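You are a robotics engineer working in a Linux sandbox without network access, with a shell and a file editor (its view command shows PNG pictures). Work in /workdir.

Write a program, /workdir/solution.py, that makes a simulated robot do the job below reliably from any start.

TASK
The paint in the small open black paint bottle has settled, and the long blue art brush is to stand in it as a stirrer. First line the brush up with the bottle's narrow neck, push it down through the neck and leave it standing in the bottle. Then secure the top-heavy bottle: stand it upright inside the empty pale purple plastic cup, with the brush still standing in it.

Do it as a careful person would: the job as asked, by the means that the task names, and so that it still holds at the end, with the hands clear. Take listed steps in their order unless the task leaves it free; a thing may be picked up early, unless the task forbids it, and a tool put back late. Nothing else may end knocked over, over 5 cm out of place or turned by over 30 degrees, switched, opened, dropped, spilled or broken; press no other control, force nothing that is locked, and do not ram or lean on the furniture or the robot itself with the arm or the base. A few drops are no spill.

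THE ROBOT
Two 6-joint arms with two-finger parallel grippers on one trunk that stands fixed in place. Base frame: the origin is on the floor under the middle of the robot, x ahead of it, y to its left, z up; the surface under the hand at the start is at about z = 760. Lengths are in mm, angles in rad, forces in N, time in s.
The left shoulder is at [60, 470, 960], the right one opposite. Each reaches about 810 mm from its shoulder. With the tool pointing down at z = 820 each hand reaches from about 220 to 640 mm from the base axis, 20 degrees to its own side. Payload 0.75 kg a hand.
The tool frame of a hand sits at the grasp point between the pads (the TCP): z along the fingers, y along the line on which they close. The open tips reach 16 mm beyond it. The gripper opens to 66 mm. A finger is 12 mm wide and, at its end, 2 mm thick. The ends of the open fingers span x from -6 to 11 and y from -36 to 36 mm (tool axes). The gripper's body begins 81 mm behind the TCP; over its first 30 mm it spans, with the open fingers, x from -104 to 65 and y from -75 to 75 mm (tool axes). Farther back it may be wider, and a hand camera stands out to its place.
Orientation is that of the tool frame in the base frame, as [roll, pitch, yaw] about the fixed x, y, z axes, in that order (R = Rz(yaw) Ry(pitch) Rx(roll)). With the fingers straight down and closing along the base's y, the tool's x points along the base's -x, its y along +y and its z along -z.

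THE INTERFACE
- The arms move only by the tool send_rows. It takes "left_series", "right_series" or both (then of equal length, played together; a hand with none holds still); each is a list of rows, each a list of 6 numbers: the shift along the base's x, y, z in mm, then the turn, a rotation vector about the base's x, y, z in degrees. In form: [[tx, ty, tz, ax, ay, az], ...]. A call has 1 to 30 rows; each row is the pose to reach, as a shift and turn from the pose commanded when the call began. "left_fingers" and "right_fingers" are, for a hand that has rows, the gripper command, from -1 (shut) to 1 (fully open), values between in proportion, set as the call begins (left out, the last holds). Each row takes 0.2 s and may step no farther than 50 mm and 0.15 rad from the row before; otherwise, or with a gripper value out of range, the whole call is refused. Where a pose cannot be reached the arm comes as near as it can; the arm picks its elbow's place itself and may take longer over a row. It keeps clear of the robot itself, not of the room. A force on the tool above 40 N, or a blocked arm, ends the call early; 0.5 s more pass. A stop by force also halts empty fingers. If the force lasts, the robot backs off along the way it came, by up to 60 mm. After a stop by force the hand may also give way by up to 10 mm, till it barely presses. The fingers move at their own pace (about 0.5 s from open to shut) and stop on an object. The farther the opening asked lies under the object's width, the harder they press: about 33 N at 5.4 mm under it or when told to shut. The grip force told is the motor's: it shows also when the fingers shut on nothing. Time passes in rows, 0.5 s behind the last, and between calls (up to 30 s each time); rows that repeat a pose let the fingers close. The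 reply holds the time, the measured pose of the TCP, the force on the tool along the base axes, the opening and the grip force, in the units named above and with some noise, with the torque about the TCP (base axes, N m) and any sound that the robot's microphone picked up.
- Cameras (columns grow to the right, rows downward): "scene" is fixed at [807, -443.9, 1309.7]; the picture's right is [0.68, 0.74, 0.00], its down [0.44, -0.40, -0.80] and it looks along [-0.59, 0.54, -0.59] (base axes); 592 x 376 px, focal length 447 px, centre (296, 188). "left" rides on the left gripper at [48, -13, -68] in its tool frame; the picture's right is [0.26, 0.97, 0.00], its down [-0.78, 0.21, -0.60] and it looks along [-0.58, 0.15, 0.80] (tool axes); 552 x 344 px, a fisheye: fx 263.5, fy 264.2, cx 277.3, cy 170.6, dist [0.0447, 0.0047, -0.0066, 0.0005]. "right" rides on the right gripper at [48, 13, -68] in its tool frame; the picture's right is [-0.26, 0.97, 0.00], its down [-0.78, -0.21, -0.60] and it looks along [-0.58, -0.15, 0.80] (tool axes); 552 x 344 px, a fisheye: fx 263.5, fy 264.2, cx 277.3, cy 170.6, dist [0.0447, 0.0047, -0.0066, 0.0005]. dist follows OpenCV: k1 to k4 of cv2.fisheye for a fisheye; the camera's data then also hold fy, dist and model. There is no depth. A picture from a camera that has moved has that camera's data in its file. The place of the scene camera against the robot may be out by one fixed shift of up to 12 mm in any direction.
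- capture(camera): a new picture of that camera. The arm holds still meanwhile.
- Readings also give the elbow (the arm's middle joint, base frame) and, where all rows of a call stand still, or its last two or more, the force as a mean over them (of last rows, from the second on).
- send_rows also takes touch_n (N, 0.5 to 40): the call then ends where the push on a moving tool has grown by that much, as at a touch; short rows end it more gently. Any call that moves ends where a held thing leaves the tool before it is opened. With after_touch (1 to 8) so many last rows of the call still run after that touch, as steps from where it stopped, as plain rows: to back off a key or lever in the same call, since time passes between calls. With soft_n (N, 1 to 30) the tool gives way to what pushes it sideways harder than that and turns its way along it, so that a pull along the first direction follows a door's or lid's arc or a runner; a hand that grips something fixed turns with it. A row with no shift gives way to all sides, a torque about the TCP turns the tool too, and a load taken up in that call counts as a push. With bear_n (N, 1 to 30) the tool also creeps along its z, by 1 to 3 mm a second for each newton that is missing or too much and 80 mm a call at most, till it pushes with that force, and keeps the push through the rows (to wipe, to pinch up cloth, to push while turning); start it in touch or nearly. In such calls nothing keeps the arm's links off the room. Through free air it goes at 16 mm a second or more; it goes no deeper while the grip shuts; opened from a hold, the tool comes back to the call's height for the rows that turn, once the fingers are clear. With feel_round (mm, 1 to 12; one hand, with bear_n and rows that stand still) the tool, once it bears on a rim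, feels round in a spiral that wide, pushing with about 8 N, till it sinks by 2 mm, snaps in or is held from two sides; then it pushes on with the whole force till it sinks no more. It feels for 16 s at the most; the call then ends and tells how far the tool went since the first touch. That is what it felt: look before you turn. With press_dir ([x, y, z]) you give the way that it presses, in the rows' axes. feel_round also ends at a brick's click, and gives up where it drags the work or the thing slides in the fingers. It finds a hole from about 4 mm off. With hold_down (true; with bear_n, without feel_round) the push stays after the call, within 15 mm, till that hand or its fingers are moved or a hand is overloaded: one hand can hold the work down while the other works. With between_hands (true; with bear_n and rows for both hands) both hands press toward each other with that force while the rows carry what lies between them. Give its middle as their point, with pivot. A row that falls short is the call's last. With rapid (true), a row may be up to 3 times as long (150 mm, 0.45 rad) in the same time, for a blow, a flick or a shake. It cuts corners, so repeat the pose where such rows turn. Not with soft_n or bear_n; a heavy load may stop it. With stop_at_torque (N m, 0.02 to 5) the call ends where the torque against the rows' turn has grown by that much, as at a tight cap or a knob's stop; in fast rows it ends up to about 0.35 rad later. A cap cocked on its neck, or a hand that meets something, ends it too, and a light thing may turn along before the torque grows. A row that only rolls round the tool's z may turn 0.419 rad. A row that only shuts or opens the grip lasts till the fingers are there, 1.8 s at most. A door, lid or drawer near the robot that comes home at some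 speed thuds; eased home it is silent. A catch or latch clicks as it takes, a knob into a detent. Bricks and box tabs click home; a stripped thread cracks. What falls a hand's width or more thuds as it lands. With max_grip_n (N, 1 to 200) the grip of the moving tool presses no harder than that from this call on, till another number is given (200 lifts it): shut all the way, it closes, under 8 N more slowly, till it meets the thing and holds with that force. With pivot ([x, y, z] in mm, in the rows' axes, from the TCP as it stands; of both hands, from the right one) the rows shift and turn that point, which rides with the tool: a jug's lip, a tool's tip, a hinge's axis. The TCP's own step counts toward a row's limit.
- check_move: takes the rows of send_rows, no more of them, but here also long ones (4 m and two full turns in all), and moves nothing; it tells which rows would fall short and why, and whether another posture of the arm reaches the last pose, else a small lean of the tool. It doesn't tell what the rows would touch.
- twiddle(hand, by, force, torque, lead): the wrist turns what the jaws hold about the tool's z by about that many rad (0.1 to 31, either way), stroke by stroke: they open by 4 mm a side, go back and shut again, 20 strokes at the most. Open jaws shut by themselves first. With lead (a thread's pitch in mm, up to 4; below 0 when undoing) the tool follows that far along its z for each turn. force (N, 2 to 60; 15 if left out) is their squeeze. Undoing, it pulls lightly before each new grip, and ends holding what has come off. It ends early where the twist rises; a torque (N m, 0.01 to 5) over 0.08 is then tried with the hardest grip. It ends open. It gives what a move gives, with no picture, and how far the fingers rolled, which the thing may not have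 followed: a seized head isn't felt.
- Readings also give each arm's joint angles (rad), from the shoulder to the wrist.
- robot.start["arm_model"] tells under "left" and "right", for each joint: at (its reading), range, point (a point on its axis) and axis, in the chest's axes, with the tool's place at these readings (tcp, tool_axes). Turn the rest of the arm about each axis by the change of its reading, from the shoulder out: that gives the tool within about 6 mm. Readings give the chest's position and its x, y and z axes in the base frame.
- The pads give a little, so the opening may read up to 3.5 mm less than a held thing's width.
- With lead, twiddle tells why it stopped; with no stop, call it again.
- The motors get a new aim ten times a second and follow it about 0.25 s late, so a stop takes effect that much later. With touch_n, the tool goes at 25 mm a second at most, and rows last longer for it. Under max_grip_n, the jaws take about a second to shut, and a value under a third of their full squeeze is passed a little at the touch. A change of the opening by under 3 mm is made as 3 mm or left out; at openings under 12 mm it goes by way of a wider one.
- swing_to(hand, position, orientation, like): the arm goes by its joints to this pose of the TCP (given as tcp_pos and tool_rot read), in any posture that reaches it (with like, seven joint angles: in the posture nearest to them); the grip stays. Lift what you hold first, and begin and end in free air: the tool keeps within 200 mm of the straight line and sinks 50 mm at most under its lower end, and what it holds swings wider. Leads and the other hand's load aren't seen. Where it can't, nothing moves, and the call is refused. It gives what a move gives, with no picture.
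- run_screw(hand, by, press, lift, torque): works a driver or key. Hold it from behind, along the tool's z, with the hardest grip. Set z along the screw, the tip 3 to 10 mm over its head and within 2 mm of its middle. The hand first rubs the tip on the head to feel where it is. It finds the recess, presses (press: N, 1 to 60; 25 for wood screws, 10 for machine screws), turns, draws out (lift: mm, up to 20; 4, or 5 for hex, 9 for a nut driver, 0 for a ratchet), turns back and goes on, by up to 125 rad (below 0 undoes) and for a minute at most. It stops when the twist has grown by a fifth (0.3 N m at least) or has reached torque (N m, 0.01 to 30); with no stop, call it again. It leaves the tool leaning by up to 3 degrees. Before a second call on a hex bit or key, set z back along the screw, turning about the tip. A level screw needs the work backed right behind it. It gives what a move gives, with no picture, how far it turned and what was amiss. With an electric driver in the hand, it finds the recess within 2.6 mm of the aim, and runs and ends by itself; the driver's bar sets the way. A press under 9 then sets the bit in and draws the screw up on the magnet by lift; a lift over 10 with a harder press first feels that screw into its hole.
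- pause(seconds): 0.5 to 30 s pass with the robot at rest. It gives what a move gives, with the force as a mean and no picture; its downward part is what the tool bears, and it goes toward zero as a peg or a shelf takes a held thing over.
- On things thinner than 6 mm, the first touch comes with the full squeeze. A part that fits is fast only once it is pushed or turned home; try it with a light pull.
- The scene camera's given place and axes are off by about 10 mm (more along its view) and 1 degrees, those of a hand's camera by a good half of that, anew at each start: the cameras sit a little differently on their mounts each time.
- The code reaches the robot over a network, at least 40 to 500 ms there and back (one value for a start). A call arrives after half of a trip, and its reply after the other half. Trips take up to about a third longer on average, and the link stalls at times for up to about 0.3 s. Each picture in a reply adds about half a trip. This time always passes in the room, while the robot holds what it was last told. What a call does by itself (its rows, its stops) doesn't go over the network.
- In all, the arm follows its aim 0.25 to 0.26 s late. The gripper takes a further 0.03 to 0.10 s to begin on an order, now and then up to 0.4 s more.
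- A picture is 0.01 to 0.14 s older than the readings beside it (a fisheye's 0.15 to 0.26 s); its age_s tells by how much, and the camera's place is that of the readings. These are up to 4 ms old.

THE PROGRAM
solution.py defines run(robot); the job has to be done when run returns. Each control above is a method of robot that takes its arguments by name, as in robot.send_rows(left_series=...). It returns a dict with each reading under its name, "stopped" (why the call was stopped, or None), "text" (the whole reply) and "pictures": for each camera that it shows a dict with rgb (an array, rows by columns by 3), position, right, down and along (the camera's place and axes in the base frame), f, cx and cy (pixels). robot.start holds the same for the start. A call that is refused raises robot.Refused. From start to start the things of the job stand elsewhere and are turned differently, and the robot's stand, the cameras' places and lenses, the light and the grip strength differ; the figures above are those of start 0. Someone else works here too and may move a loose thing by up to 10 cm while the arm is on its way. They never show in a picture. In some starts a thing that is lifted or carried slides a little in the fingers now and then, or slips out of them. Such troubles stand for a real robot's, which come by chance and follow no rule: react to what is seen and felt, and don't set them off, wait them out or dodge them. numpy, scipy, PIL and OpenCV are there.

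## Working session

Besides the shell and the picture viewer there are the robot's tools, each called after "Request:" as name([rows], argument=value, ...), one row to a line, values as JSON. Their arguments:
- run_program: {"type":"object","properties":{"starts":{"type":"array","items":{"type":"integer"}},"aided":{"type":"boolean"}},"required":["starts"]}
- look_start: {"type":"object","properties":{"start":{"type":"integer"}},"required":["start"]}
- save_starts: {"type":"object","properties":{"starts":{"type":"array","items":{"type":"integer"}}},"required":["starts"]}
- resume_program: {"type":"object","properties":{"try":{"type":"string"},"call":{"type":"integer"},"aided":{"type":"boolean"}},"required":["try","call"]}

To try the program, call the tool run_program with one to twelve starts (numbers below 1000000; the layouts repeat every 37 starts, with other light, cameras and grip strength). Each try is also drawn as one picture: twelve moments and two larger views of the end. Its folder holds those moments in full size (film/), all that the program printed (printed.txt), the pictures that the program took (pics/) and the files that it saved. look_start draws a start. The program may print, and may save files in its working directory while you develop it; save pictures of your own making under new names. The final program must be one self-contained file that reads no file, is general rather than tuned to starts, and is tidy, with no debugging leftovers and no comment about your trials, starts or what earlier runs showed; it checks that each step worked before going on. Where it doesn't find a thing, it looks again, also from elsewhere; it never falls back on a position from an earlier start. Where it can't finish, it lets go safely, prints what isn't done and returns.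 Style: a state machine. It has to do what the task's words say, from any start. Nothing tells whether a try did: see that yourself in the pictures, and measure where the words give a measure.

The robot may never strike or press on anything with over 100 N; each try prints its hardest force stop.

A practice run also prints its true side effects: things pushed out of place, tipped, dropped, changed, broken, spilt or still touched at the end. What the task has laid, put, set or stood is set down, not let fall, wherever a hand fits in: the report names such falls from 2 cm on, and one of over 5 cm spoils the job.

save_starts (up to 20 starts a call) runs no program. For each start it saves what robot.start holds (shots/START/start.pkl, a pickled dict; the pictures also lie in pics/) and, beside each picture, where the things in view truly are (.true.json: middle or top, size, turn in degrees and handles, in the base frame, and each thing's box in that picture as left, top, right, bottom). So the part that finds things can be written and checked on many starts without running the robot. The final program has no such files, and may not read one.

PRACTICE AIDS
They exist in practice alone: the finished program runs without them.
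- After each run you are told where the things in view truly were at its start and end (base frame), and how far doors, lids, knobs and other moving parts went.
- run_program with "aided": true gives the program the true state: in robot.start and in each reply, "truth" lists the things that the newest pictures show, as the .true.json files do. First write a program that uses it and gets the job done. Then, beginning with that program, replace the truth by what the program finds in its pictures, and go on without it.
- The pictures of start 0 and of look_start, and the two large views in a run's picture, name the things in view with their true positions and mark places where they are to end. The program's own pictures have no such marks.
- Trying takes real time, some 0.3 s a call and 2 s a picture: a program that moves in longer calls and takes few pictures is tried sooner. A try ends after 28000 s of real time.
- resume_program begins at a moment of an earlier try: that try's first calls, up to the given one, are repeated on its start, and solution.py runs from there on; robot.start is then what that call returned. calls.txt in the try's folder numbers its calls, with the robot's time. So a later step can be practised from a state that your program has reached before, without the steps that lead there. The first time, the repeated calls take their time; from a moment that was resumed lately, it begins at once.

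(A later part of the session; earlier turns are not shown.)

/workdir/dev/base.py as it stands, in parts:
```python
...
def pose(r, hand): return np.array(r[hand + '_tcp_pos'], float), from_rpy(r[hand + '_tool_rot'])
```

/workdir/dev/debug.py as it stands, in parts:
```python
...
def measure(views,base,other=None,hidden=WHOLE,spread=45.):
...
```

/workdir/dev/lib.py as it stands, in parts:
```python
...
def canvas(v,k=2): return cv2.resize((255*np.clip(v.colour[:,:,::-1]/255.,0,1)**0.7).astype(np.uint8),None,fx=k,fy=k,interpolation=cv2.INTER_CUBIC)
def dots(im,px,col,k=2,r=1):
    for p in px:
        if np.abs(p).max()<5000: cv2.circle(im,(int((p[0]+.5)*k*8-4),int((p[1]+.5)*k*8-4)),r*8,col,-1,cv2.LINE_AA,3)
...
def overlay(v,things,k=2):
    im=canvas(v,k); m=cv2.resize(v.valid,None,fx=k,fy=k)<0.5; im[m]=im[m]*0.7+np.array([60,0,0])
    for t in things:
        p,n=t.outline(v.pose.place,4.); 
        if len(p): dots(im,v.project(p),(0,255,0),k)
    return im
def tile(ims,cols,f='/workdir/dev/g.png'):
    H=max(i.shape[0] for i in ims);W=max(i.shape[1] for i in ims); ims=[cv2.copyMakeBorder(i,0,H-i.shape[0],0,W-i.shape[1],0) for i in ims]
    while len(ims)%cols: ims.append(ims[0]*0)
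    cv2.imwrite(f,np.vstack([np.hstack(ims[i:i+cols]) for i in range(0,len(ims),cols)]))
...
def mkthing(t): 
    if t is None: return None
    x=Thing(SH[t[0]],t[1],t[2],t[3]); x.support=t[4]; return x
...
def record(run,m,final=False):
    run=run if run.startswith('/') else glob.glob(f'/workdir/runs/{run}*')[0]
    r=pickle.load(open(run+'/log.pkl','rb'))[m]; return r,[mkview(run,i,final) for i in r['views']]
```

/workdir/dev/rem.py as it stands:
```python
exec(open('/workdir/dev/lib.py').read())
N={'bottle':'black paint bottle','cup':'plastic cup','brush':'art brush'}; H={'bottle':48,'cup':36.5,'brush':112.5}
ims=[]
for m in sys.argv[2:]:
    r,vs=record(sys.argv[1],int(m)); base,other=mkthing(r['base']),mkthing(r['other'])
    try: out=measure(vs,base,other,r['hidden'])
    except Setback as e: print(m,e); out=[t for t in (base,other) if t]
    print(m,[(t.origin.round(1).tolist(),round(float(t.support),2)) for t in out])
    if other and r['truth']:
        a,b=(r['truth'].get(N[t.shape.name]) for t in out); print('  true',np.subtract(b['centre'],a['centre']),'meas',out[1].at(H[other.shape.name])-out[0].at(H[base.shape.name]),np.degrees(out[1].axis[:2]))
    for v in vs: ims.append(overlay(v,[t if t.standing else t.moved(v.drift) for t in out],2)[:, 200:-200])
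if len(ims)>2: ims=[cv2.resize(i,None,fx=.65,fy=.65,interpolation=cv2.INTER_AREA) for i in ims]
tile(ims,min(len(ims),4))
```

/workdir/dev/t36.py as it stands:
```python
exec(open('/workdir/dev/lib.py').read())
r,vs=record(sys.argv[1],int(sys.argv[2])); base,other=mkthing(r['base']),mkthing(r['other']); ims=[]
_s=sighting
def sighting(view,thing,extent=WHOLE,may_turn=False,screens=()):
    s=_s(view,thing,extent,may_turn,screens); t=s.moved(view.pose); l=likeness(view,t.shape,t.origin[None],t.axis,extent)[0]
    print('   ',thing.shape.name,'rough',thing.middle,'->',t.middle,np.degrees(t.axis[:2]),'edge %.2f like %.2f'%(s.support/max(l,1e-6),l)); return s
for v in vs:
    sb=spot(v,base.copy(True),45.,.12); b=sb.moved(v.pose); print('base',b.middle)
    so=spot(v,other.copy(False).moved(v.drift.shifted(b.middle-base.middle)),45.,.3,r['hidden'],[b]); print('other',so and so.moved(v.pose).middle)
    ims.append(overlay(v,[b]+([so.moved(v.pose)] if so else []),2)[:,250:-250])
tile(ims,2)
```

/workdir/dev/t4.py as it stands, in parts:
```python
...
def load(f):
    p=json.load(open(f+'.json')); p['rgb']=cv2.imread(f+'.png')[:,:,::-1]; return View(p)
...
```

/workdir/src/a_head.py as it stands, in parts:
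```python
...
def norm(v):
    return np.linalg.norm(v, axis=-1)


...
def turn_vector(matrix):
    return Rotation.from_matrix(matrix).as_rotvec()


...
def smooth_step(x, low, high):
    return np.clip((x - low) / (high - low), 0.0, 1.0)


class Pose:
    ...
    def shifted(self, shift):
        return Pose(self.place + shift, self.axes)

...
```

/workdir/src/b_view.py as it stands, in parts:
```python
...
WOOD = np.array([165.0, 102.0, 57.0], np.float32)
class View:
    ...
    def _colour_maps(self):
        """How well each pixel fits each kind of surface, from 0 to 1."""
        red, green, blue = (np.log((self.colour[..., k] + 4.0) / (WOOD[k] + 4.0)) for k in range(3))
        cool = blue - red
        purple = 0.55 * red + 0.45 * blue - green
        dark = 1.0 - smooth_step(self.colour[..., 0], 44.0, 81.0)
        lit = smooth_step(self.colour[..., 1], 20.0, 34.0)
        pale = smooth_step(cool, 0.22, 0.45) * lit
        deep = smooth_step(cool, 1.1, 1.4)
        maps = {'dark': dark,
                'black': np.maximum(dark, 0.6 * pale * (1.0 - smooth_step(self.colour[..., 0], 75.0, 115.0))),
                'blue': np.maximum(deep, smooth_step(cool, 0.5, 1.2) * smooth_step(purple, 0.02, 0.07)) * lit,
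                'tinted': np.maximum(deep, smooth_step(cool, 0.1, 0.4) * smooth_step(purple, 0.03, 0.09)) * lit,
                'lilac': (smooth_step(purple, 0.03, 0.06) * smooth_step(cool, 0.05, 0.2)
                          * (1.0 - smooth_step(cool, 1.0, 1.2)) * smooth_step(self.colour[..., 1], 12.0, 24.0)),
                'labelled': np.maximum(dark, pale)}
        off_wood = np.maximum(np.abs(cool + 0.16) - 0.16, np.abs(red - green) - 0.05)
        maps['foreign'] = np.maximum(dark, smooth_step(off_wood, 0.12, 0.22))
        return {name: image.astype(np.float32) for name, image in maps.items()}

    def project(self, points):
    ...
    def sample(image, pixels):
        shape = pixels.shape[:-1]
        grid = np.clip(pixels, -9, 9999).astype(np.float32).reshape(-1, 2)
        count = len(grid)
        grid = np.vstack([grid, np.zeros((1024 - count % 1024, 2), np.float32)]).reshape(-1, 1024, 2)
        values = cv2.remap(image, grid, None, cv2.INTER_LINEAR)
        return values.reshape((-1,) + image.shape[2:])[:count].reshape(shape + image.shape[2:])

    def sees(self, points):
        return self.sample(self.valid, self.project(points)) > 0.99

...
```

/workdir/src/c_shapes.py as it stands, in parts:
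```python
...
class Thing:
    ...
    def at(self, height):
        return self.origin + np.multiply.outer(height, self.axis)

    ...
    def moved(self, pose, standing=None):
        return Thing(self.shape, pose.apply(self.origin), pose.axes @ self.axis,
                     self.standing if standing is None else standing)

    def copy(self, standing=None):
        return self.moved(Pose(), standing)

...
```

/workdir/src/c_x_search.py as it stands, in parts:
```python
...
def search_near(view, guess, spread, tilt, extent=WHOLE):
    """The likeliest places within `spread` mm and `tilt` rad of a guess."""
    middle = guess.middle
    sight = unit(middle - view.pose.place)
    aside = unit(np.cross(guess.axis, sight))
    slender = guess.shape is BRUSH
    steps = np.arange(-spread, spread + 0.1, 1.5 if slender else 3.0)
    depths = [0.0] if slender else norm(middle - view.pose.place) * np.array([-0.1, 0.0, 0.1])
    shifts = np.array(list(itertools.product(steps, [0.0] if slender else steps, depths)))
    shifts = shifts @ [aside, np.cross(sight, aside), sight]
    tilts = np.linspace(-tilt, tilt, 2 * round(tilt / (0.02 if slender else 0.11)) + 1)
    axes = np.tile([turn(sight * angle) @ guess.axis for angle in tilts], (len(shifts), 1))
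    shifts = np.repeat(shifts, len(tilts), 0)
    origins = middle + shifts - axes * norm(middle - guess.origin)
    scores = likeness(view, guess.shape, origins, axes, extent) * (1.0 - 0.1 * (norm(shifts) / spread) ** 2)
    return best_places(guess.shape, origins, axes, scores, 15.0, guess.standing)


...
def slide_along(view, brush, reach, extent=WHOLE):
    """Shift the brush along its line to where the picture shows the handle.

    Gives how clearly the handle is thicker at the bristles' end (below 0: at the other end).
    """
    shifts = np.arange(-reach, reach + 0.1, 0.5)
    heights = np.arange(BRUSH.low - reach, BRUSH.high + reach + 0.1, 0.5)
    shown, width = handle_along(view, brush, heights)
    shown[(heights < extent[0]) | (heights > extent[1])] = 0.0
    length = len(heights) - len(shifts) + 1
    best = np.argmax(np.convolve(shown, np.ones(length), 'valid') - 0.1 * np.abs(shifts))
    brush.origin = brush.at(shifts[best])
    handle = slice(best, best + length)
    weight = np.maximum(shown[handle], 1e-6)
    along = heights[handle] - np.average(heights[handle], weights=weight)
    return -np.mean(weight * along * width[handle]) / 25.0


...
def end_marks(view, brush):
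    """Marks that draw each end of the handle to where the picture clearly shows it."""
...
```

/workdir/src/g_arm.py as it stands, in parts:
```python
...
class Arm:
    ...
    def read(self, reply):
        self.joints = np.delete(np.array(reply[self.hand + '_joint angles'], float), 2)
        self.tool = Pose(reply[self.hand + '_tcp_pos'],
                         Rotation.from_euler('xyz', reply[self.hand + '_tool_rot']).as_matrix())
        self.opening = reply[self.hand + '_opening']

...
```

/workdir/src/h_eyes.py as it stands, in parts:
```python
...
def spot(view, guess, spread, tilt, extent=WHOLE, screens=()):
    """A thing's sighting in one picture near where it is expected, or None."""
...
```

View /workdir/dev/g.png

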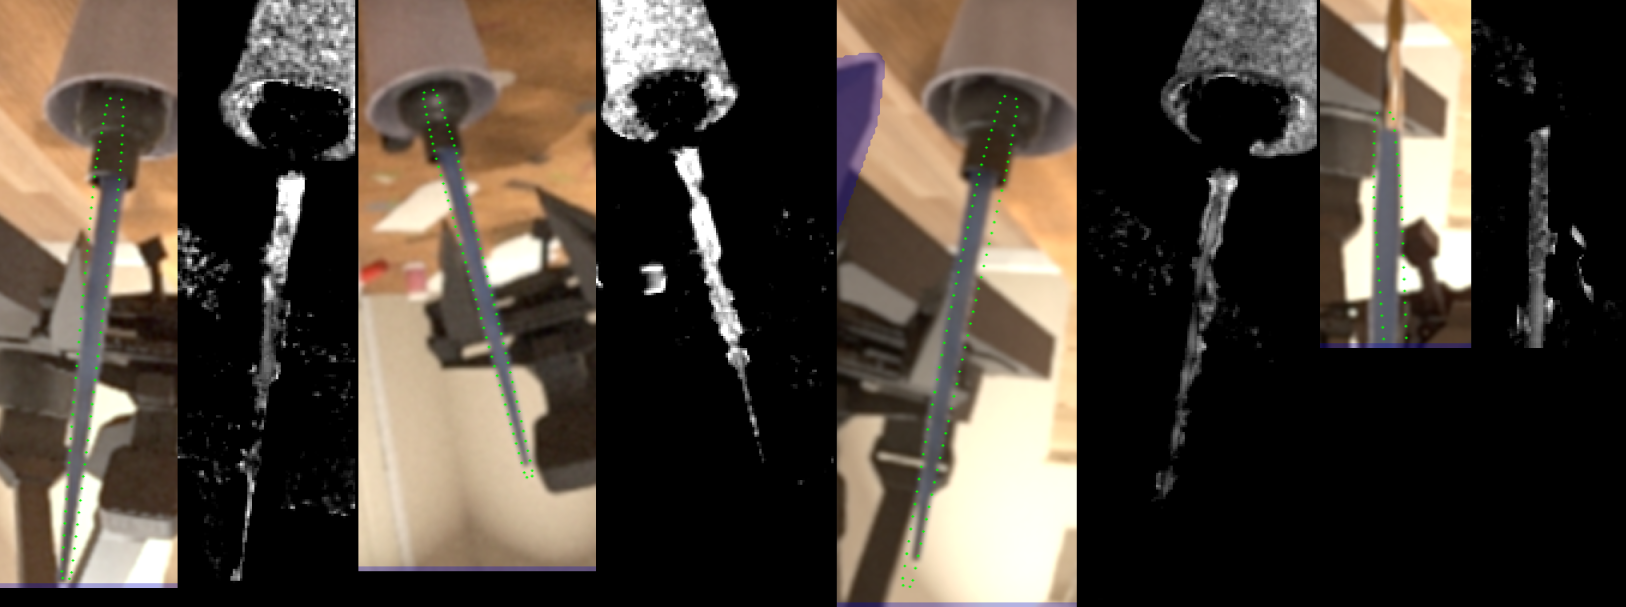

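```bash
cd /workdir && cat > dev/t38.py <<'P'
# colour statistics on the handle and beside it, over stored two-view measurements
import os; os.environ['OMP_NUM_THREADS']=os.environ['OPENBLAS_NUM_THREADS']='1'
exec(open('/workdir/dev/lib.py').read())
def cp(c):
    r,g,b=(np.log((c[...,k]+4)/(WOOD[k]+4)) for k in range(3)); return np.stack([b-r,.55*r+.45*b-g,c[...,1]],-1)
on,fer,bg=[],[],[]
for run in sorted(glob.glob('/workdir/runs/02[345]*')):
    L=pickle.load(open(run+'/log.pkl','rb')); ms=[m for m,r in enumerate(L) if r['other'] and r['other'][0]=='brush' and r['out']]
    for m in ms[:2]+ms[-2:]:
        r,vs=record(run,m,True); t=mkthing(r['out'][1])
        for v in vs:
            b=t.moved(v.drift); held=np.isinf(r['hidden'][0])
            for hs,dst in ((np.arange(64,r['hidden'][1],3.) if held else np.arange(105,195,3.),on),(np.arange(20,54,2.) if held and m==ms[0] else np.zeros(0),fer)):
                p=b.at(hs); p=p[v.sees(p)] if len(p) else p
                if len(p)>4: dst.append(cp(v.sample(v.colour,v.project(p))))
            bg.append(cp(v.colour[v.valid>0][::40]))
M=np.array([np.median(x,0) for x in on]); print(len(M),'handle medians: pct',*np.percentile(M,[0,3,10,50,90],0),sep='\n')
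print('lowest',M[np.argsort(M[:,0])[:12]].round(2).tolist())
bins=[np.array([-9,0,.2,.4,.6,.7,.8,.9,1.,1.1,1.3,9]),np.array([-9,-.1,-.05,-.02,0,.02,.04,.07,9])]
for n,x in (('handle',on),('ferrule',fer),('all',bg)):
    x=np.vstack(x); x=x[x[:,2]>27]; print(n,'rows cool',bins[0][:-1],'cols purple',bins[1][:-1]); print((np.histogram2d(x[:,0],x[:,1],bins)[0]/len(x)*1000).round().astype(int))
for run,m,k in (("025_start13",14,0),("025_start17",13,0),("025_start15",32,0),("025_start19",3,0)):
    r,vs=record(run,m); base,other=mkthing(r['base']),mkthing(r['other']); v=vs[k]
    b=spot(v,base.copy(True),45.,.12).moved(v.pose); g=other.copy(False).moved(v.drift.shifted(b.middle-base.middle))
    hs=np.arange(max(r['hidden'][0],-60),min(r['hidden'][1],300),2.); hs=hs[v.sees(g.at(hs))]
    c=search_near(v,g,45.,.3,(hs[0],hs[-1]))[0]; print(run,cp(v.sample(v.colour,v.project(c.at(np.arange(max(hs[0],64),min(hs[-1],215),22.))))).round(2).tolist())
P
python dev/t38.py
```

```text
144
handle medians: pct
[ 1.01  0.04 37.49]
[ 1.02  0.05 45.73]
[ 1.09  0.06 48.35]
[ 1.23  0.08 56.87]
[ 1.4   0.11 66.67]
lowest [[1.0099999904632568, 0.11999999731779099, 48.220001220703125], [1.0099999904632568, 0.10999999940395355, 43.459999084472656], [1.0099999904632568, 0.07000000029802322, 56.779998779296875], [1.0099999904632568, 0.14000000059604645, 47.869998931884766], [1.0199999809265137, 0.07999999821186066, 37.4900016784668], [1.0299999713897705, 0.05000000074505806, 59.970001220703125], [1.0499999523162842, 0.07999999821186066, 53.380001068115234], [1.059999942779541, 0.07999999821186066, 57.16999816894531], [1.059999942779541, 0.07999999821186066, 62.25], [1.059999942779541, 0.09000000357627869, 63.13999938964844], [1.0700000524520874, 0.10000000149011612, 48.27000045776367], [1.0700000524520874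, 0.03999999910593033, 64.22000122070312]]
handle rows cool [-9.   0.   0.2  0.4  0.6  0.7  0.8  0.9  1.   1.1  1.3] cols purple [-9.   -0.1  -0.05 -0.02  0.    0.02  0.04  0.07]
[[  0   0   0   0   0   0   0   0]
 [  0   0   0   0   0   0   0   0]
 [  0   0   0   0   0   0   0   0]
 [  0   0   0   0   0   0   0   0]
 [  0   0   0   0   0   0   0   0]
 [  0   0   0   0   0   0   0   0]
 [  0   0   0   0   0   0   0   1]
 [  0   0   0   0   0   0   4  19]
 [  0   0   0   0   0   3  23  92]
 [  0   0   0   0   3  15 147 372]
 [  0   0   0   0   0  10 152 158]]
ferrule rows cool [-9.   0.   0.2  0.4  0.6  0.7  0.8  0.9  1.   1.1  1.3] cols purple [-9.   -0.1  -0.05 -0.02  0.    0.02  0.04  0.07]
[[167  99  97  54  33   3   3   0]
 [  0   0  12  50  87  50  15   2]
 [  0   0   5  37 115  57   5   0]
 [  0   0   5  30  30  13   2   0]
 [  0   0   0  22   5   2   0   0]
 [  0   0   0   0   0   0   0   0]
 [  0   0   0   0   0   0   0   0]
 [  0   0   0   0   0   0   0   0]
 [  0   0   0   0   0   0   0   0]
 [  0   0   0   0   0   0   0   0]
 [  0   0   0   0   0   0   0   0]]
all rows cool [-9.   0.   0.2  0.4  0.6  0.7  0.8  0.9  1.   1.1  1.3] cols purple [-9.   -0.1  -0.05 -0.02  0.    0.02  0.04  0.07]
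[[  2  14  93 138  59   6   1   1]
 [  3   7  24  43  59  21   3   1]
 [  3   4  11  14  22  17   5   2]
 [  2   3  47  76  30  10   6   8]
 [  1   1  43  38  14   6   3   3]
 [  1   2  14  22  20   7   3   4]
 [  1   2   6   7  14   7   3   3]
 [  0   2   2   3   7   3   2   1]
 [  1   0   2   2   3   1   1   1]
 [  2   0   0   1   1   1   2   3]
 [  0   0   0   0   0   0   1   2]]
025_start13 [[1.090000033378601, 0.07999999821186066, 52.95000076293945], [1.1699999570846558, 0.07000000029802322, 62.7599983215332], [1.2400000095367432, 0.029999999329447746, 67.45999908447266], [1.0800000429153442, 0.05000000074505806, 66.06999969482422], [1.1100000143051147, 0.03999999910593033, 67.66999816894531], [0.8500000238418579, 0.009999999776482582, 73.5199966430664]]
025_start17 [[1.2200000286102295, 0.10000000149011612, 57.369998931884766], [1.190000057220459, 0.10000000149011612, 60.72999954223633], [1.2999999523162842, 0.09000000357627869, 65.27999877929688], [1.2799999713897705, 0.07999999821186066, 70.66000366210938], [1.1699999570846558, 0.05000000074505806, 67.55000305175781], [0.9599999785423279, 0.03999999910593033, 81.30000305175781]]
025_start15 [[0.8799999952316284, 0.07000000029802322, 66.63999938964844], [0.9700000286102295, 0.03999999910593033, 67.0], [1.1399999856948853, 0.03999999910593033, 60.54999923706055], [1.1399999856948853, 0.029999999329447746, 57.290000915527344], [1.149999976158142, 0.03999999910593033, 55.04999923706055], [0.75, -0.009999999776482582, 104.52999877929688]]
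025_start19 [[0.9599999785423279, 0.03999999910593033, 70.61000061035156], [1.159999966621399, 0.029999999329447746, 67.26000213623047], [1.1699999570846558, 0.05999999865889549, 61.86000061035156]]
```

```bash
cd /workdir && cat dev/t31.py | head -30; (time python dev/t35.py) 2>&1 | cut -c1-190; python dev/t31.py '02[345]*' 2.5 .012 0 | tail -4 | cut -c1-200
```

```text
# replay brush approaches; compare the grip height each look gives with where the fingers really met the table
exec(open('/workdir/dev/lib.py').read())
import re
def cases(pat):
    for run in sorted(glob.glob('/workdir/runs/'+pat)):
        txt=open(run+'/debug.txt').read(); seen=set()
        for blk in txt.split('== pick_brush')[1:]:
            blk=blk.split('\n==')[0]; g=re.search(r'brush_pick \d+ (\w+) (\[.*\])',blk); ms=[int(x) for x in re.findall(r'  M(\d+) \[\d+\] brush',blk)]
            t=re.search(r'move . to \[([^]]*)\] err \[([^]]*)\] \n(?:.*stops so far.*\n)*.*(?:press|touch)_down',blk)
            if g and t and len(ms)>=2 and g[2] not in seen:
                seen.add(g[2]); yield run,ms,eval(g[2]),float(t[1].split()[2])+float(t[2].split()[2])
SL=(float(sys.argv[2]),float(sys.argv[3])); BB=float(sys.argv[4]); E=[]
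for run,ms,grip,z in cases(sys.argv[1]):
    err=None; row=[]
    for m in ms:
        r,vs=record(run,m); v=vs[0]
        if err is None: mount=v.tool.inverse()@v.given; th=mkthing(r['base'])
        else:
            v.given=v.pose=v.tool@mount; v.mask(finger_cover(v,v.tool,r['views'][0]['opening']))
            v.pivot,v.slack=v.tool.place+err.place,SL; v.given=v.pose=Pose(v.pivot,err.axes@v.tool.axes)@mount
        f,=measure([v],th,spread=15. if err else 45.); truly=v.pose@mount.inverse(); err=Pose(truly.place-v.tool.place,truly.axes@v.tool.axes.T)
        row.append(((f.middle-th.middle)@th.axis,z-(brush_grip(f,*grip).place-err.place)[2],f.support)); th=f
    E.append([row[0][1],row[1][1],row[-1][1],row[1][0],row[-1][0]])
    if len(sys.argv)>5: print(run[-11:],grip,' | '.join('along %5.1f dz %5.1f s %.2f'%x for x in row))
E=np.array(E); print('mean',E.mean(0),'sd',E.std(0),'max',np.abs(E).max(0))
bottle/brush 70 xy,z,tilt,sup mean [2.09 0.53 0.05 0.84 0.83] sd [1.31 1.32 1.57] max [7.09 5.28 3.93]
bottle/brush in 33 xy,z,tilt,sup mean [ 0.94 -3.73  0.28  0.84  0.9 ] sd [0.41 5.65 1.7 ] max [ 1.91 18.81  6.38]
cup/bottle 46 xy,z,tilt,sup mean [ 1.75 -0.39  0.25  0.86  0.73] sd [1.38 0.94 1.41] max [6.9  3.04 5.85]
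cup/brush in 21 xy,z,tilt,sup mean [ 1.27 -4.15  0.82  0.84  0.78] sd [0.7  3.77 1.81] max [ 2.5  13.91  4.95]
/019_start0 6 bottle/brush [1.86 2.45 3.18 0.86 0.86] 
019_start12 3 bottle/brush [0.87 1.52 3.33 0.9  0.71] 
/023_start0 3 bottle/brush [2.2  2.01 3.12 0.79 0.88] 
/024_start4 40 bottle/brush [2.51 0.73 3.02 0.9  0.53] 
/024_start8 12 bottle/brush [3.25 2.23 3.34 0.83 0.73] 
/024_start8 27 cup/bottle None the pictures do not agree on the bottle
/024_start8 29 cup/bottle [ 5.26 -1.37  2.58  0.42  0.76] 
/024_start9 31 cup/bottle [ 1.72 -1.75  2.71  0.85  0.64] 
025_start13 14 cup/brush in None the brush is not where it was expected
025_start15 3 bottle/brush [ 7.09  5.28 -2.51  0.8   0.55] 
025_start15 4 bottle/brush [ 4.98  2.51 -2.52  0.81  0.85] 
025_start15 21 bottle/brush in [0.63 0.94 6.38 0.9  0.86] 
025_start15 32 cup/brush in None the brush is not where it was expected
025_start15 33 cup/brush in None the brush is not where it was expected
025_start17 13 cup/brush in None the brush is not where it was expected
025_start19 3 bottle/brush None the brush is not where it was expected
025_start19 4 bottle/brush [5.76 3.09 3.93 0.76 0.62] 
025_start19 5 bottle/brush [ 5.26  1.08 -1.28  0.76  0.91] 
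025_start19 8 bottle/brush in [1.3  1.13 4.75 0.79 0.89] 
025_start19 14 cup/bottle None the pictures do not agree on the bottle
025_start19 17 cup/brush in [ 0.4  -6.16  4.95  0.84  0.77] 
/025_start4 17 cup/brush in [ 1.06 -4.2   3.72  0.92  0.84] 
/025_start7 12 cup/bottle [6.9  1.82 5.85 0.67 0.71] 
/025_start7 13 cup/bottle [ 5.42  3.04 -4.27  0.57  0.76] 
031_start15 16 cup/brush in None the brush is not where it was expected

real	2m41.587s
user	4m7.239s
sys	0m5.044s
mean [ 4.9   4.38  3.61 -1.62 -0.46] sd [3.31 2.81 2.96 3.25 3.96] max [14.99 11.42 14.59 13.25 14.73]
```

```bash
cd /workdir && python - <<'P'
def sub(f,a,b,n=1):
    s=open(f).read(); assert s.count(a)==n,(f,a,s.count(a)); open(f,'w').write(s.replace(a,b))
sub('src/b_view.py','''        deep = smooth_step(cool, 1.1, 1.4)
''','''        dim = 1.0 - smooth_step(self.colour[..., 1], 90.0, 140.0)
        deep = np.maximum(smooth_step(cool, 1.1, 1.4), dim * smooth_step(cool + 5.0 * np.minimum(purple, 0.05), 0.95, 1.25))
''')
sub('src/c_x_search.py',"'valid') - 0.1 * np.abs(shifts))","'valid') - (0.1 if reach > 50.0 else 0.5) * np.abs(shifts))")
P
grep -n "lilac" src/b_view.py; (time python dev/t35.py) 2>&1 | cut -c1-190; python dev/t31.py '02[345]*' 2.5 .012 0 | tail -4 | cut -c1-200
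```

```text
72:                'lilac': (smooth_step(purple, 0.03, 0.06) * smooth_step(cool, 0.05, 0.2)
bottle/brush 71 xy,z,tilt,sup mean [2.06 0.54 0.12 0.84 0.84] sd [1.29 1.36 1.64] max [7.07 5.53 3.92]
bottle/brush in 33 xy,z,tilt,sup mean [ 0.89 -2.11  0.24  0.84  0.89] sd [0.37 3.56 1.71] max [ 1.64 18.43  6.52]
cup/bottle 46 xy,z,tilt,sup mean [ 1.75 -0.39  0.25  0.86  0.73] sd [1.38 0.94 1.41] max [6.9  3.04 5.85]
cup/brush in 26 xy,z,tilt,sup mean [ 1.32 -4.51  0.86  0.83  0.78] sd [0.88 3.49 1.91] max [ 4.57 13.91  4.92]
/019_start0 6 bottle/brush [1.86 2.4  3.2  0.87 0.84] 
019_start12 3 bottle/brush [0.79 1.5  3.33 0.9  0.71] 
/023_start0 3 bottle/brush [2.24 2.   3.17 0.79 0.9 ] 
023_start16 3 bottle/brush [4.02 0.39 2.83 0.72 0.56] 
/024_start4 40 bottle/brush [2.5  0.67 3.03 0.9  0.54] 
/024_start6 8 bottle/brush [ 1.47 -0.71  2.51  0.84  0.9 ] 
/024_start8 12 bottle/brush [2.46 0.03 3.68 0.84 0.61] 
/024_start8 27 cup/bottle None the pictures do not agree on the bottle
/024_start8 29 cup/bottle [ 5.26 -1.37  2.58  0.42  0.76] 
/024_start9 31 cup/bottle [ 1.72 -1.75  2.71  0.85  0.64] 
025_start13 14 cup/brush in [ 1.43 -9.26  2.59  0.87  0.79] 
025_start15 3 bottle/brush [ 7.07  5.53 -2.5   0.78  0.69] 
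025_start15 4 bottle/brush [ 5.    2.53 -2.51  0.81  0.87] 
025_start15 21 bottle/brush in [0.88 0.96 6.52 0.9  0.85] 
025_start17 13 cup/brush in [ 1.18 -9.56  3.06  0.86  0.79] 
025_start19 3 bottle/brush [3.45 3.64 3.18 0.86 0.66] 
025_start19 4 bottle/brush [5.78 3.   3.92 0.76 0.62] 
025_start19 5 bottle/brush [ 5.19  1.2  -1.33  0.74  0.91] 
025_start19 8 bottle/brush in [1.01 0.58 4.64 0.75 0.89] 
025_start19 14 cup/bottle None the pictures do not agree on the bottle
025_start19 17 cup/brush in [ 0.24 -4.97  4.92  0.84  0.77] 
/025_start4 17 cup/brush in [ 1.03 -4.33  3.74  0.93  0.85] 
/025_start7 12 cup/bottle [6.9  1.82 5.85 0.67 0.71] 
/025_start7 13 cup/bottle [ 5.42  3.04 -4.27  0.57  0.76] 
/025_start7 14 cup/brush in [ 4.57 -2.48  4.21  0.53  0.64] 

real	2m35.201s
user	4m2.255s
sys	0m4.412s
mean [ 4.68  4.33  3.55 -2.1  -0.54] sd [3.2  2.7  2.92 2.98 3.94] max [14.39 10.93 14.75 13.37 14.98]
```

```bash
cd /workdir && python dev/rem.py 025_start19 14 4 | cut -c1-200; cp dev/g.png dev/g1.png; python dev/rem.py 025_start7 12 13| cut -c1-200; python -c "
import cv2,numpy as np
im=np.vstack([cv2.imread('dev/'+f) for f in ('g1.png','g.png')]); cv2.imwrite('dev/g.png',cv2.resize(im,None,fx=.9,fy=.9,interpolation=cv2.INTER_AREA))"
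```

```text
14 the pictures do not agree on the bottle
14 [([325.3, 40.9, 760.0], 0.87), ([325.4, 42.6, 863.3], 0.0)]
  true [ -1.   9. 111.] meas [ -0.28   1.57 114.77] [-0.53 -0.14]
4 [([424.7, 142.7, 760.0], 0.76), ([420.9, 141.5, 906.1], 0.62)]
  true [  7.  -3. 207.] meas [  7.14   2.77 210.  ] [5.57 2.  ]
12 [([301.4, -61.0, 760.0], 0.67), ([302.6, -61.5, 862.9], 0.71)]
  true [  1.   0. 112.] meas [ -2.58   5.9  113.82] [-4.49  7.63]
13 [([303.0, -59.4, 760.0], 0.57), ([301.9, -59.3, 849.5], 0.76)]
  true [ 2. -5. 98.] meas [ -0.63  -0.26 101.04] [ 0.54 -0.49]
```

View /workdir/dev/g.png

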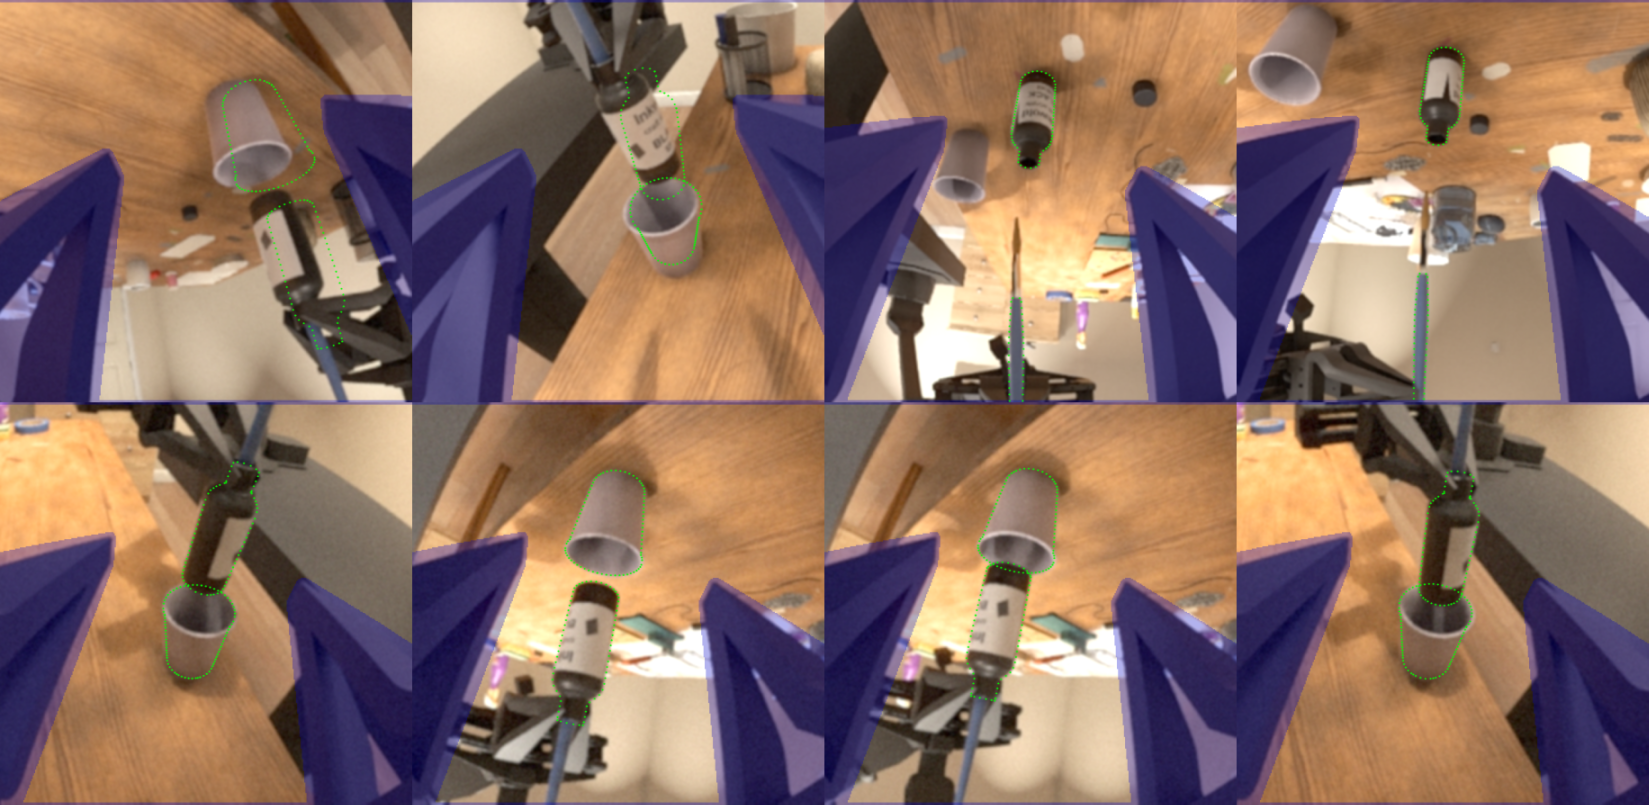

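```bash
cd /workdir && python - <<'P'
import pickle,numpy as np,glob,os
out=[]
for d in sorted(glob.glob('/workdir/runs/0[123][0-9]*')):
    if not os.path.exists(d+'/log.pkl'): continue
    L=pickle.load(open(d+'/log.pkl','rb'))
    rows=[r for r in L if r.get('other') and r['other'][0]=='bottle' and r['out'] and 'black paint bottle' in r['truth']]
    if rows: out.append(os.path.basename(d)[-7:]+' '+' '.join('%d/%.0f'%(r['truth']['black paint bottle']['tilt'],np.degrees(np.linalg.norm(r['out'][1][2][:2]))) for r in rows))
print('true/measured:',' | '.join(out))
P
python dev/t36.py 025_start19 14 | grep -v "cup rough" | cut -c1-140;  python dev/t36.py 024_start8 27 | grep -v "cup rough" | cut -c1-140
```

```text
true/measured: start25 2/2 1/1 | _start2 4/5 1/1 | _start3 3/4 1/1 | _start0 2/2 1/0 0/1 | start12 2/10 8/10 2/1 | _start3 2/2 0/0 | _start0 1/2 | start14 6/6 1/2 | start16 8/8 1/1 | start26 5/4 1/1 | _start1 3/2 | start11 3/3 | _start4 4/5 1/1 | _start6 1/2 1/1 | _start8 3/2 1/4 3/5 2/1 | _start9 3/6 2/2 | start13 3/2 1/1 | start15 2/1 1/2 | start17 6/6 1/1 | start18 2/2 1/0 | start19 6/7 1/1 | _start2 3/4 1/0 | _start4 4/5 1/1 | _start7 3/9 5/1 | start15 1/1 1/0
base [318.46  41.72 800.53]
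    bottle rough [318.2   43.58 915.2 ] -> [312.69  33.25 911.13] [-17.49 -26.86] edge 0.33 like 0.15
    bottle rough [317.85  67.   908.64] -> [310.19  53.8  908.39] [-11.09  -8.19] edge 0.82 like 0.64
    bottle rough [307.56  49.1  912.16] -> [310.15  53.71 908.4 ] [-11.11  -8.26] edge 0.82 like 0.63
    bottle rough [296.8   30.31 909.77] -> [308.13  50.23 908.16] [ 1.01 15.3 ] edge 0.48 like 0.69
    bottle rough [295.37  34.04 924.54] -> [308.43  54.4  920.18] [-8.19  1.69] edge 0.47 like 0.45
other [310.19  53.8  908.39]
base [333.02  36.15 789.61]
    bottle rough [332.74  37.73 904.38] -> [332.99  38.72 904.71] [ 5.1  -7.25] edge 0.32 like 0.30
    bottle rough [346.62  31.91 921.82] -> [355.    16.23 929.08] [17.09 -5.31] edge 0.34 like 0.35
    bottle rough [338.05  46.19 912.27] -> [336.03  51.14 910.92] [6.77 8.76] edge 0.26 like 0.40
    bottle rough [338.65  34.62 855.82] -> [338.49  33.92 855.66] [-15.78   3.11] edge 0.37 like 0.34
    bottle rough [346.44  21.6  867.97] -> [345.35  24.4  869.06] [ -0.33 -11.72] edge 0.38 like 0.44
other [345.35  24.4  869.06]
base [355.48 -74.83 809.48]
    bottle rough [354.38 -75.42 919.04] -> [345.49 -89.23 922.23] [ 0.36 -6.93] edge 0.73 like 0.52
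    bottle rough [342.57 -91.74 925.26] -> [345.22 -89.61 922.21] [-0.13 -7.66] edge 0.73 like 0.50
    bottle rough [354.92 -74.66 924.97] -> [345.46 -89.25 922.22] [ 0.29 -7.02] edge 0.73 like 0.52
    bottle rough [367.   -57.96 921.71] -> [375.19 -47.15 923.29] [1.82 9.68] edge 0.45 like 0.33
    bottle rough [370.49 -63.38 906.9 ] -> [368.82 -66.27 907.82] [18.43  1.06] edge 0.46 like 0.40
other [345.49 -89.23 922.23]
base [362.07 -55.23 817.7 ]
    bottle rough [360.82 -56.41 927.88] -> [358.14 -46.38 925.69] [-0.94  4.9 ] edge 0.30 like 0.14
    bottle rough [349.82 -43.22 880.93] -> [353.32 -44.23 884.65] [4.76 7.48] edge 0.35 like 0.44
    bottle rough [363.18 -59.52 889.08] -> [357.33 -50.3  886.26] [9.86 0.14] edge 0.36 like 0.47
    bottle rough [374.35 -77.87 891.23] -> [366.6  -66.68 891.12] [9.13 7.87] edge 0.35 like 0.39
    bottle rough [386.79 -69.58 897.35] -> [391.24 -75.66 901.66] [ 17.31 -10.57] edge 0.26 like 0.41
other [357.33 -50.3  886.26]
```

```bash
cd /workdir && python - <<'P'
def sub(f,a,b,n=1):
    s=open(f).read(); assert s.count(a)==n,(f,a,s.count(a)); open(f,'w').write(s.replace(a,b))
sub('src/c_x_search.py',"(0.1 if reach > 50.0 else 0.5) * np.abs(shifts))","0.4 * np.abs(shifts))")
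sub('src/c_x_search.py',"(1.0 - 0.1 * (norm(shifts) / spread) ** 2)","/ (1.0 + 0.5 * (norm(shifts) / spread) ** 2)")
sub('src/c_x_search.py',"extent) * / (1.0","extent) / (1.0")
P
python dev/t36.py 025_start19 14 | grep -v "cup rough" | cut -c1-140 | tail -7;  python dev/t36.py 024_start8 27 | grep -v "cup rough" | cut -c1-140 | tail -7
cat > dev/t39.py <<'P'
exec(open('/workdir/dev/lib.py').read())
ims=[]
for run,m in (("025_start19",14),("024_start8",27)):
    r,vs=record(run,m); v=vs[1]; base,other=mkthing(r['base']),mkthing(r['other'])
    c=v.project(other.middle).astype(int); sl=np.s_[max(c[1]-80,0):c[1]+90,c[0]-70:c[0]+70]
    ims+=[cv2.resize(x,None,fx=2,fy=2) for x in (canvas(v,1)[sl],*[np.dstack([v.maps[n][sl]*255]*3).astype(np.uint8) for n in ('black','labelled')])]
tile(ims,6)
P
python dev/t39.py
```

```text
base [333.09  36.01 789.83]
    bottle rough [332.81  37.58 904.6 ] -> [331.69  40.76 903.49] [ 4.12 -6.  ] edge 0.32 like 0.31
    bottle rough [338.12  46.04 912.49] -> [343.85  33.83 917.86] [13.11 -9.07] edge 0.23 like 0.31
    bottle rough [346.69  31.77 922.02] -> [354.99  16.28 929.1 ] [17.08 -5.2 ] edge 0.34 like 0.35
    bottle rough [321.67  50.29 895.04] -> [323.06  44.13 895.17] [ -3.   -12.28] edge 0.74 like 0.30
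    bottle rough [331.04  34.76 901.97] -> [330.93  34.2  899.84] [ 8.23 -3.69] edge 0.19 like 0.25
other [323.06  44.13 895.17]
base [361.92 -54.84 817.4 ]
    bottle rough [360.67 -56.03 927.58] -> [358.96 -47.53 927.51] [-5.99 12.28] edge 0.44 like 0.14
    bottle rough [345.12 -65.16 930.38] -> [345.12 -67.7  931.58] [1.77 0.55] edge 0.85 like 0.29
    bottle rough [362.87 -58.94 891.77] -> [367.26 -67.65 891.31] [9.77 7.36] edge 0.36 like 0.39
    bottle rough [375.5  -50.89 894.91] -> [370.68 -44.82 887.03] [8.   0.45] edge 0.33 like 0.26
    bottle rough [328.45 -49.41 934.11] -> [345.12 -67.7  931.57] [1.85 0.43] edge 0.85 like 0.29
other [345.12 -67.7  931.58]
```

View /workdir/dev/g.png

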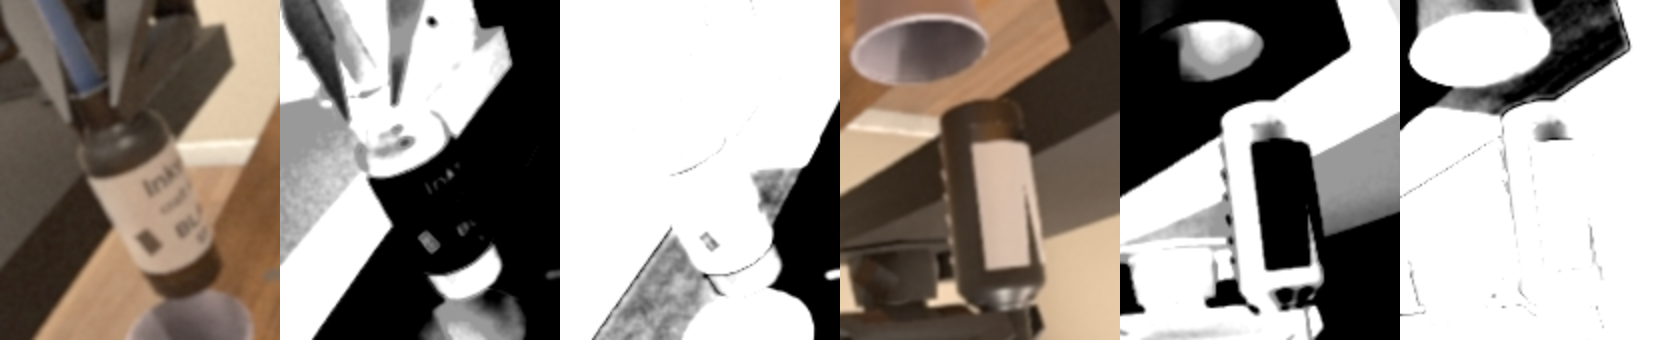

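```bash
cd /workdir && grep -l "def roomviews" dev/*.py; cat > dev/t41.py <<'P'
exec(open('/workdir/dev/lib.py').read())
ims=[]
for run,m in (("023_start16",4),("024_start6",8),("025_start15",3),("025_start19",5)):
    r,vs=record(run,m); base,other=mkthing(r['base']),mkthing(r['other']); out=measure(vs,base,other,r['hidden'])
    print(run,m,'logged',np.subtract(r['out'][1][1],r['out'][0][1]),'now',out[1].origin-out[0].origin,np.degrees(out[1].axis[:2]),[ (end_marks(v,out[1].moved(v.drift))[2][0].round(1),end_marks(v,out[1].moved(v.drift))[3][0].round(0)) for v in vs],[np.degrees(turn_vector(v.pose.axes@v.given.axes.T)).round(1) for v in vs])
    for v in vs:
        b=out[1].moved(v.drift); px=v.project(np.vstack([b.at(np.array([0,120.])),out[0].origin])); x0,y0=np.maximum(px.min(0).astype(int)-32,0); x1,y1=px.max(0).astype(int)+32
        o=overlay(v,[out[0],b],3); dots(o,v.project(b.origin[None]),(0,0,255),3,2); ims.append(o[3*y0:3*y1,3*x0:3*x1])
H=max(i.shape[0] for i in ims); im=np.hstack([cv2.copyMakeBorder(i,0,H-i.shape[0],0,4,0) for i in ims]); cv2.imwrite('/workdir/dev/g.png',cv2.resize(im,None,fx=.8,fy=.8,interpolation=cv2.INTER_AREA))
P
python dev/t41.py | sed 's/np.float64//g; s/array//g'
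```

```text
dev/st.py
023_start16 4 logged [  0.16  -1.11 116.65] now [ -1.08  -1.34 117.22] [-0.95 -1.68] [((0.2), np.float32(40.0)), ((0.0), np.float32(40.0))] [([5.3, 0.2, 0.5]), ([ 8.4, -3.8, -0.2])]
024_start6 8 logged [ -8.57   3.69 118.78] now [ -9.83   4.08 122.39] [-0.12  2.86] [((-0.3), np.float32(40.0)), ((0.2), np.float32(40.0))] [([ 2.2, -2.5, -1.7]), ([2. , 1.1, 2.2])]
025_start15 3 logged [  6.49   8.32 150.98] now [  6.55   8.24 151.06] [-2.66 -2.26] [((-0.2), np.float32(40.0)), ((0.3), np.float32(40.0))] [([2.5, 1.1, 1.3]), ([-0.7, -0. ,  0. ])]
025_start19 5 logged [  3.98  -1.17 109.59] now [  4.13  -1.22 112.46] [0.27 0.64] [((-0.2), np.float32(33.0)), ((0.3), np.float32(40.0))] [([ 4. ,  2.7, -1.2]), ([ 1.7, -1.3, -1.6])]
```

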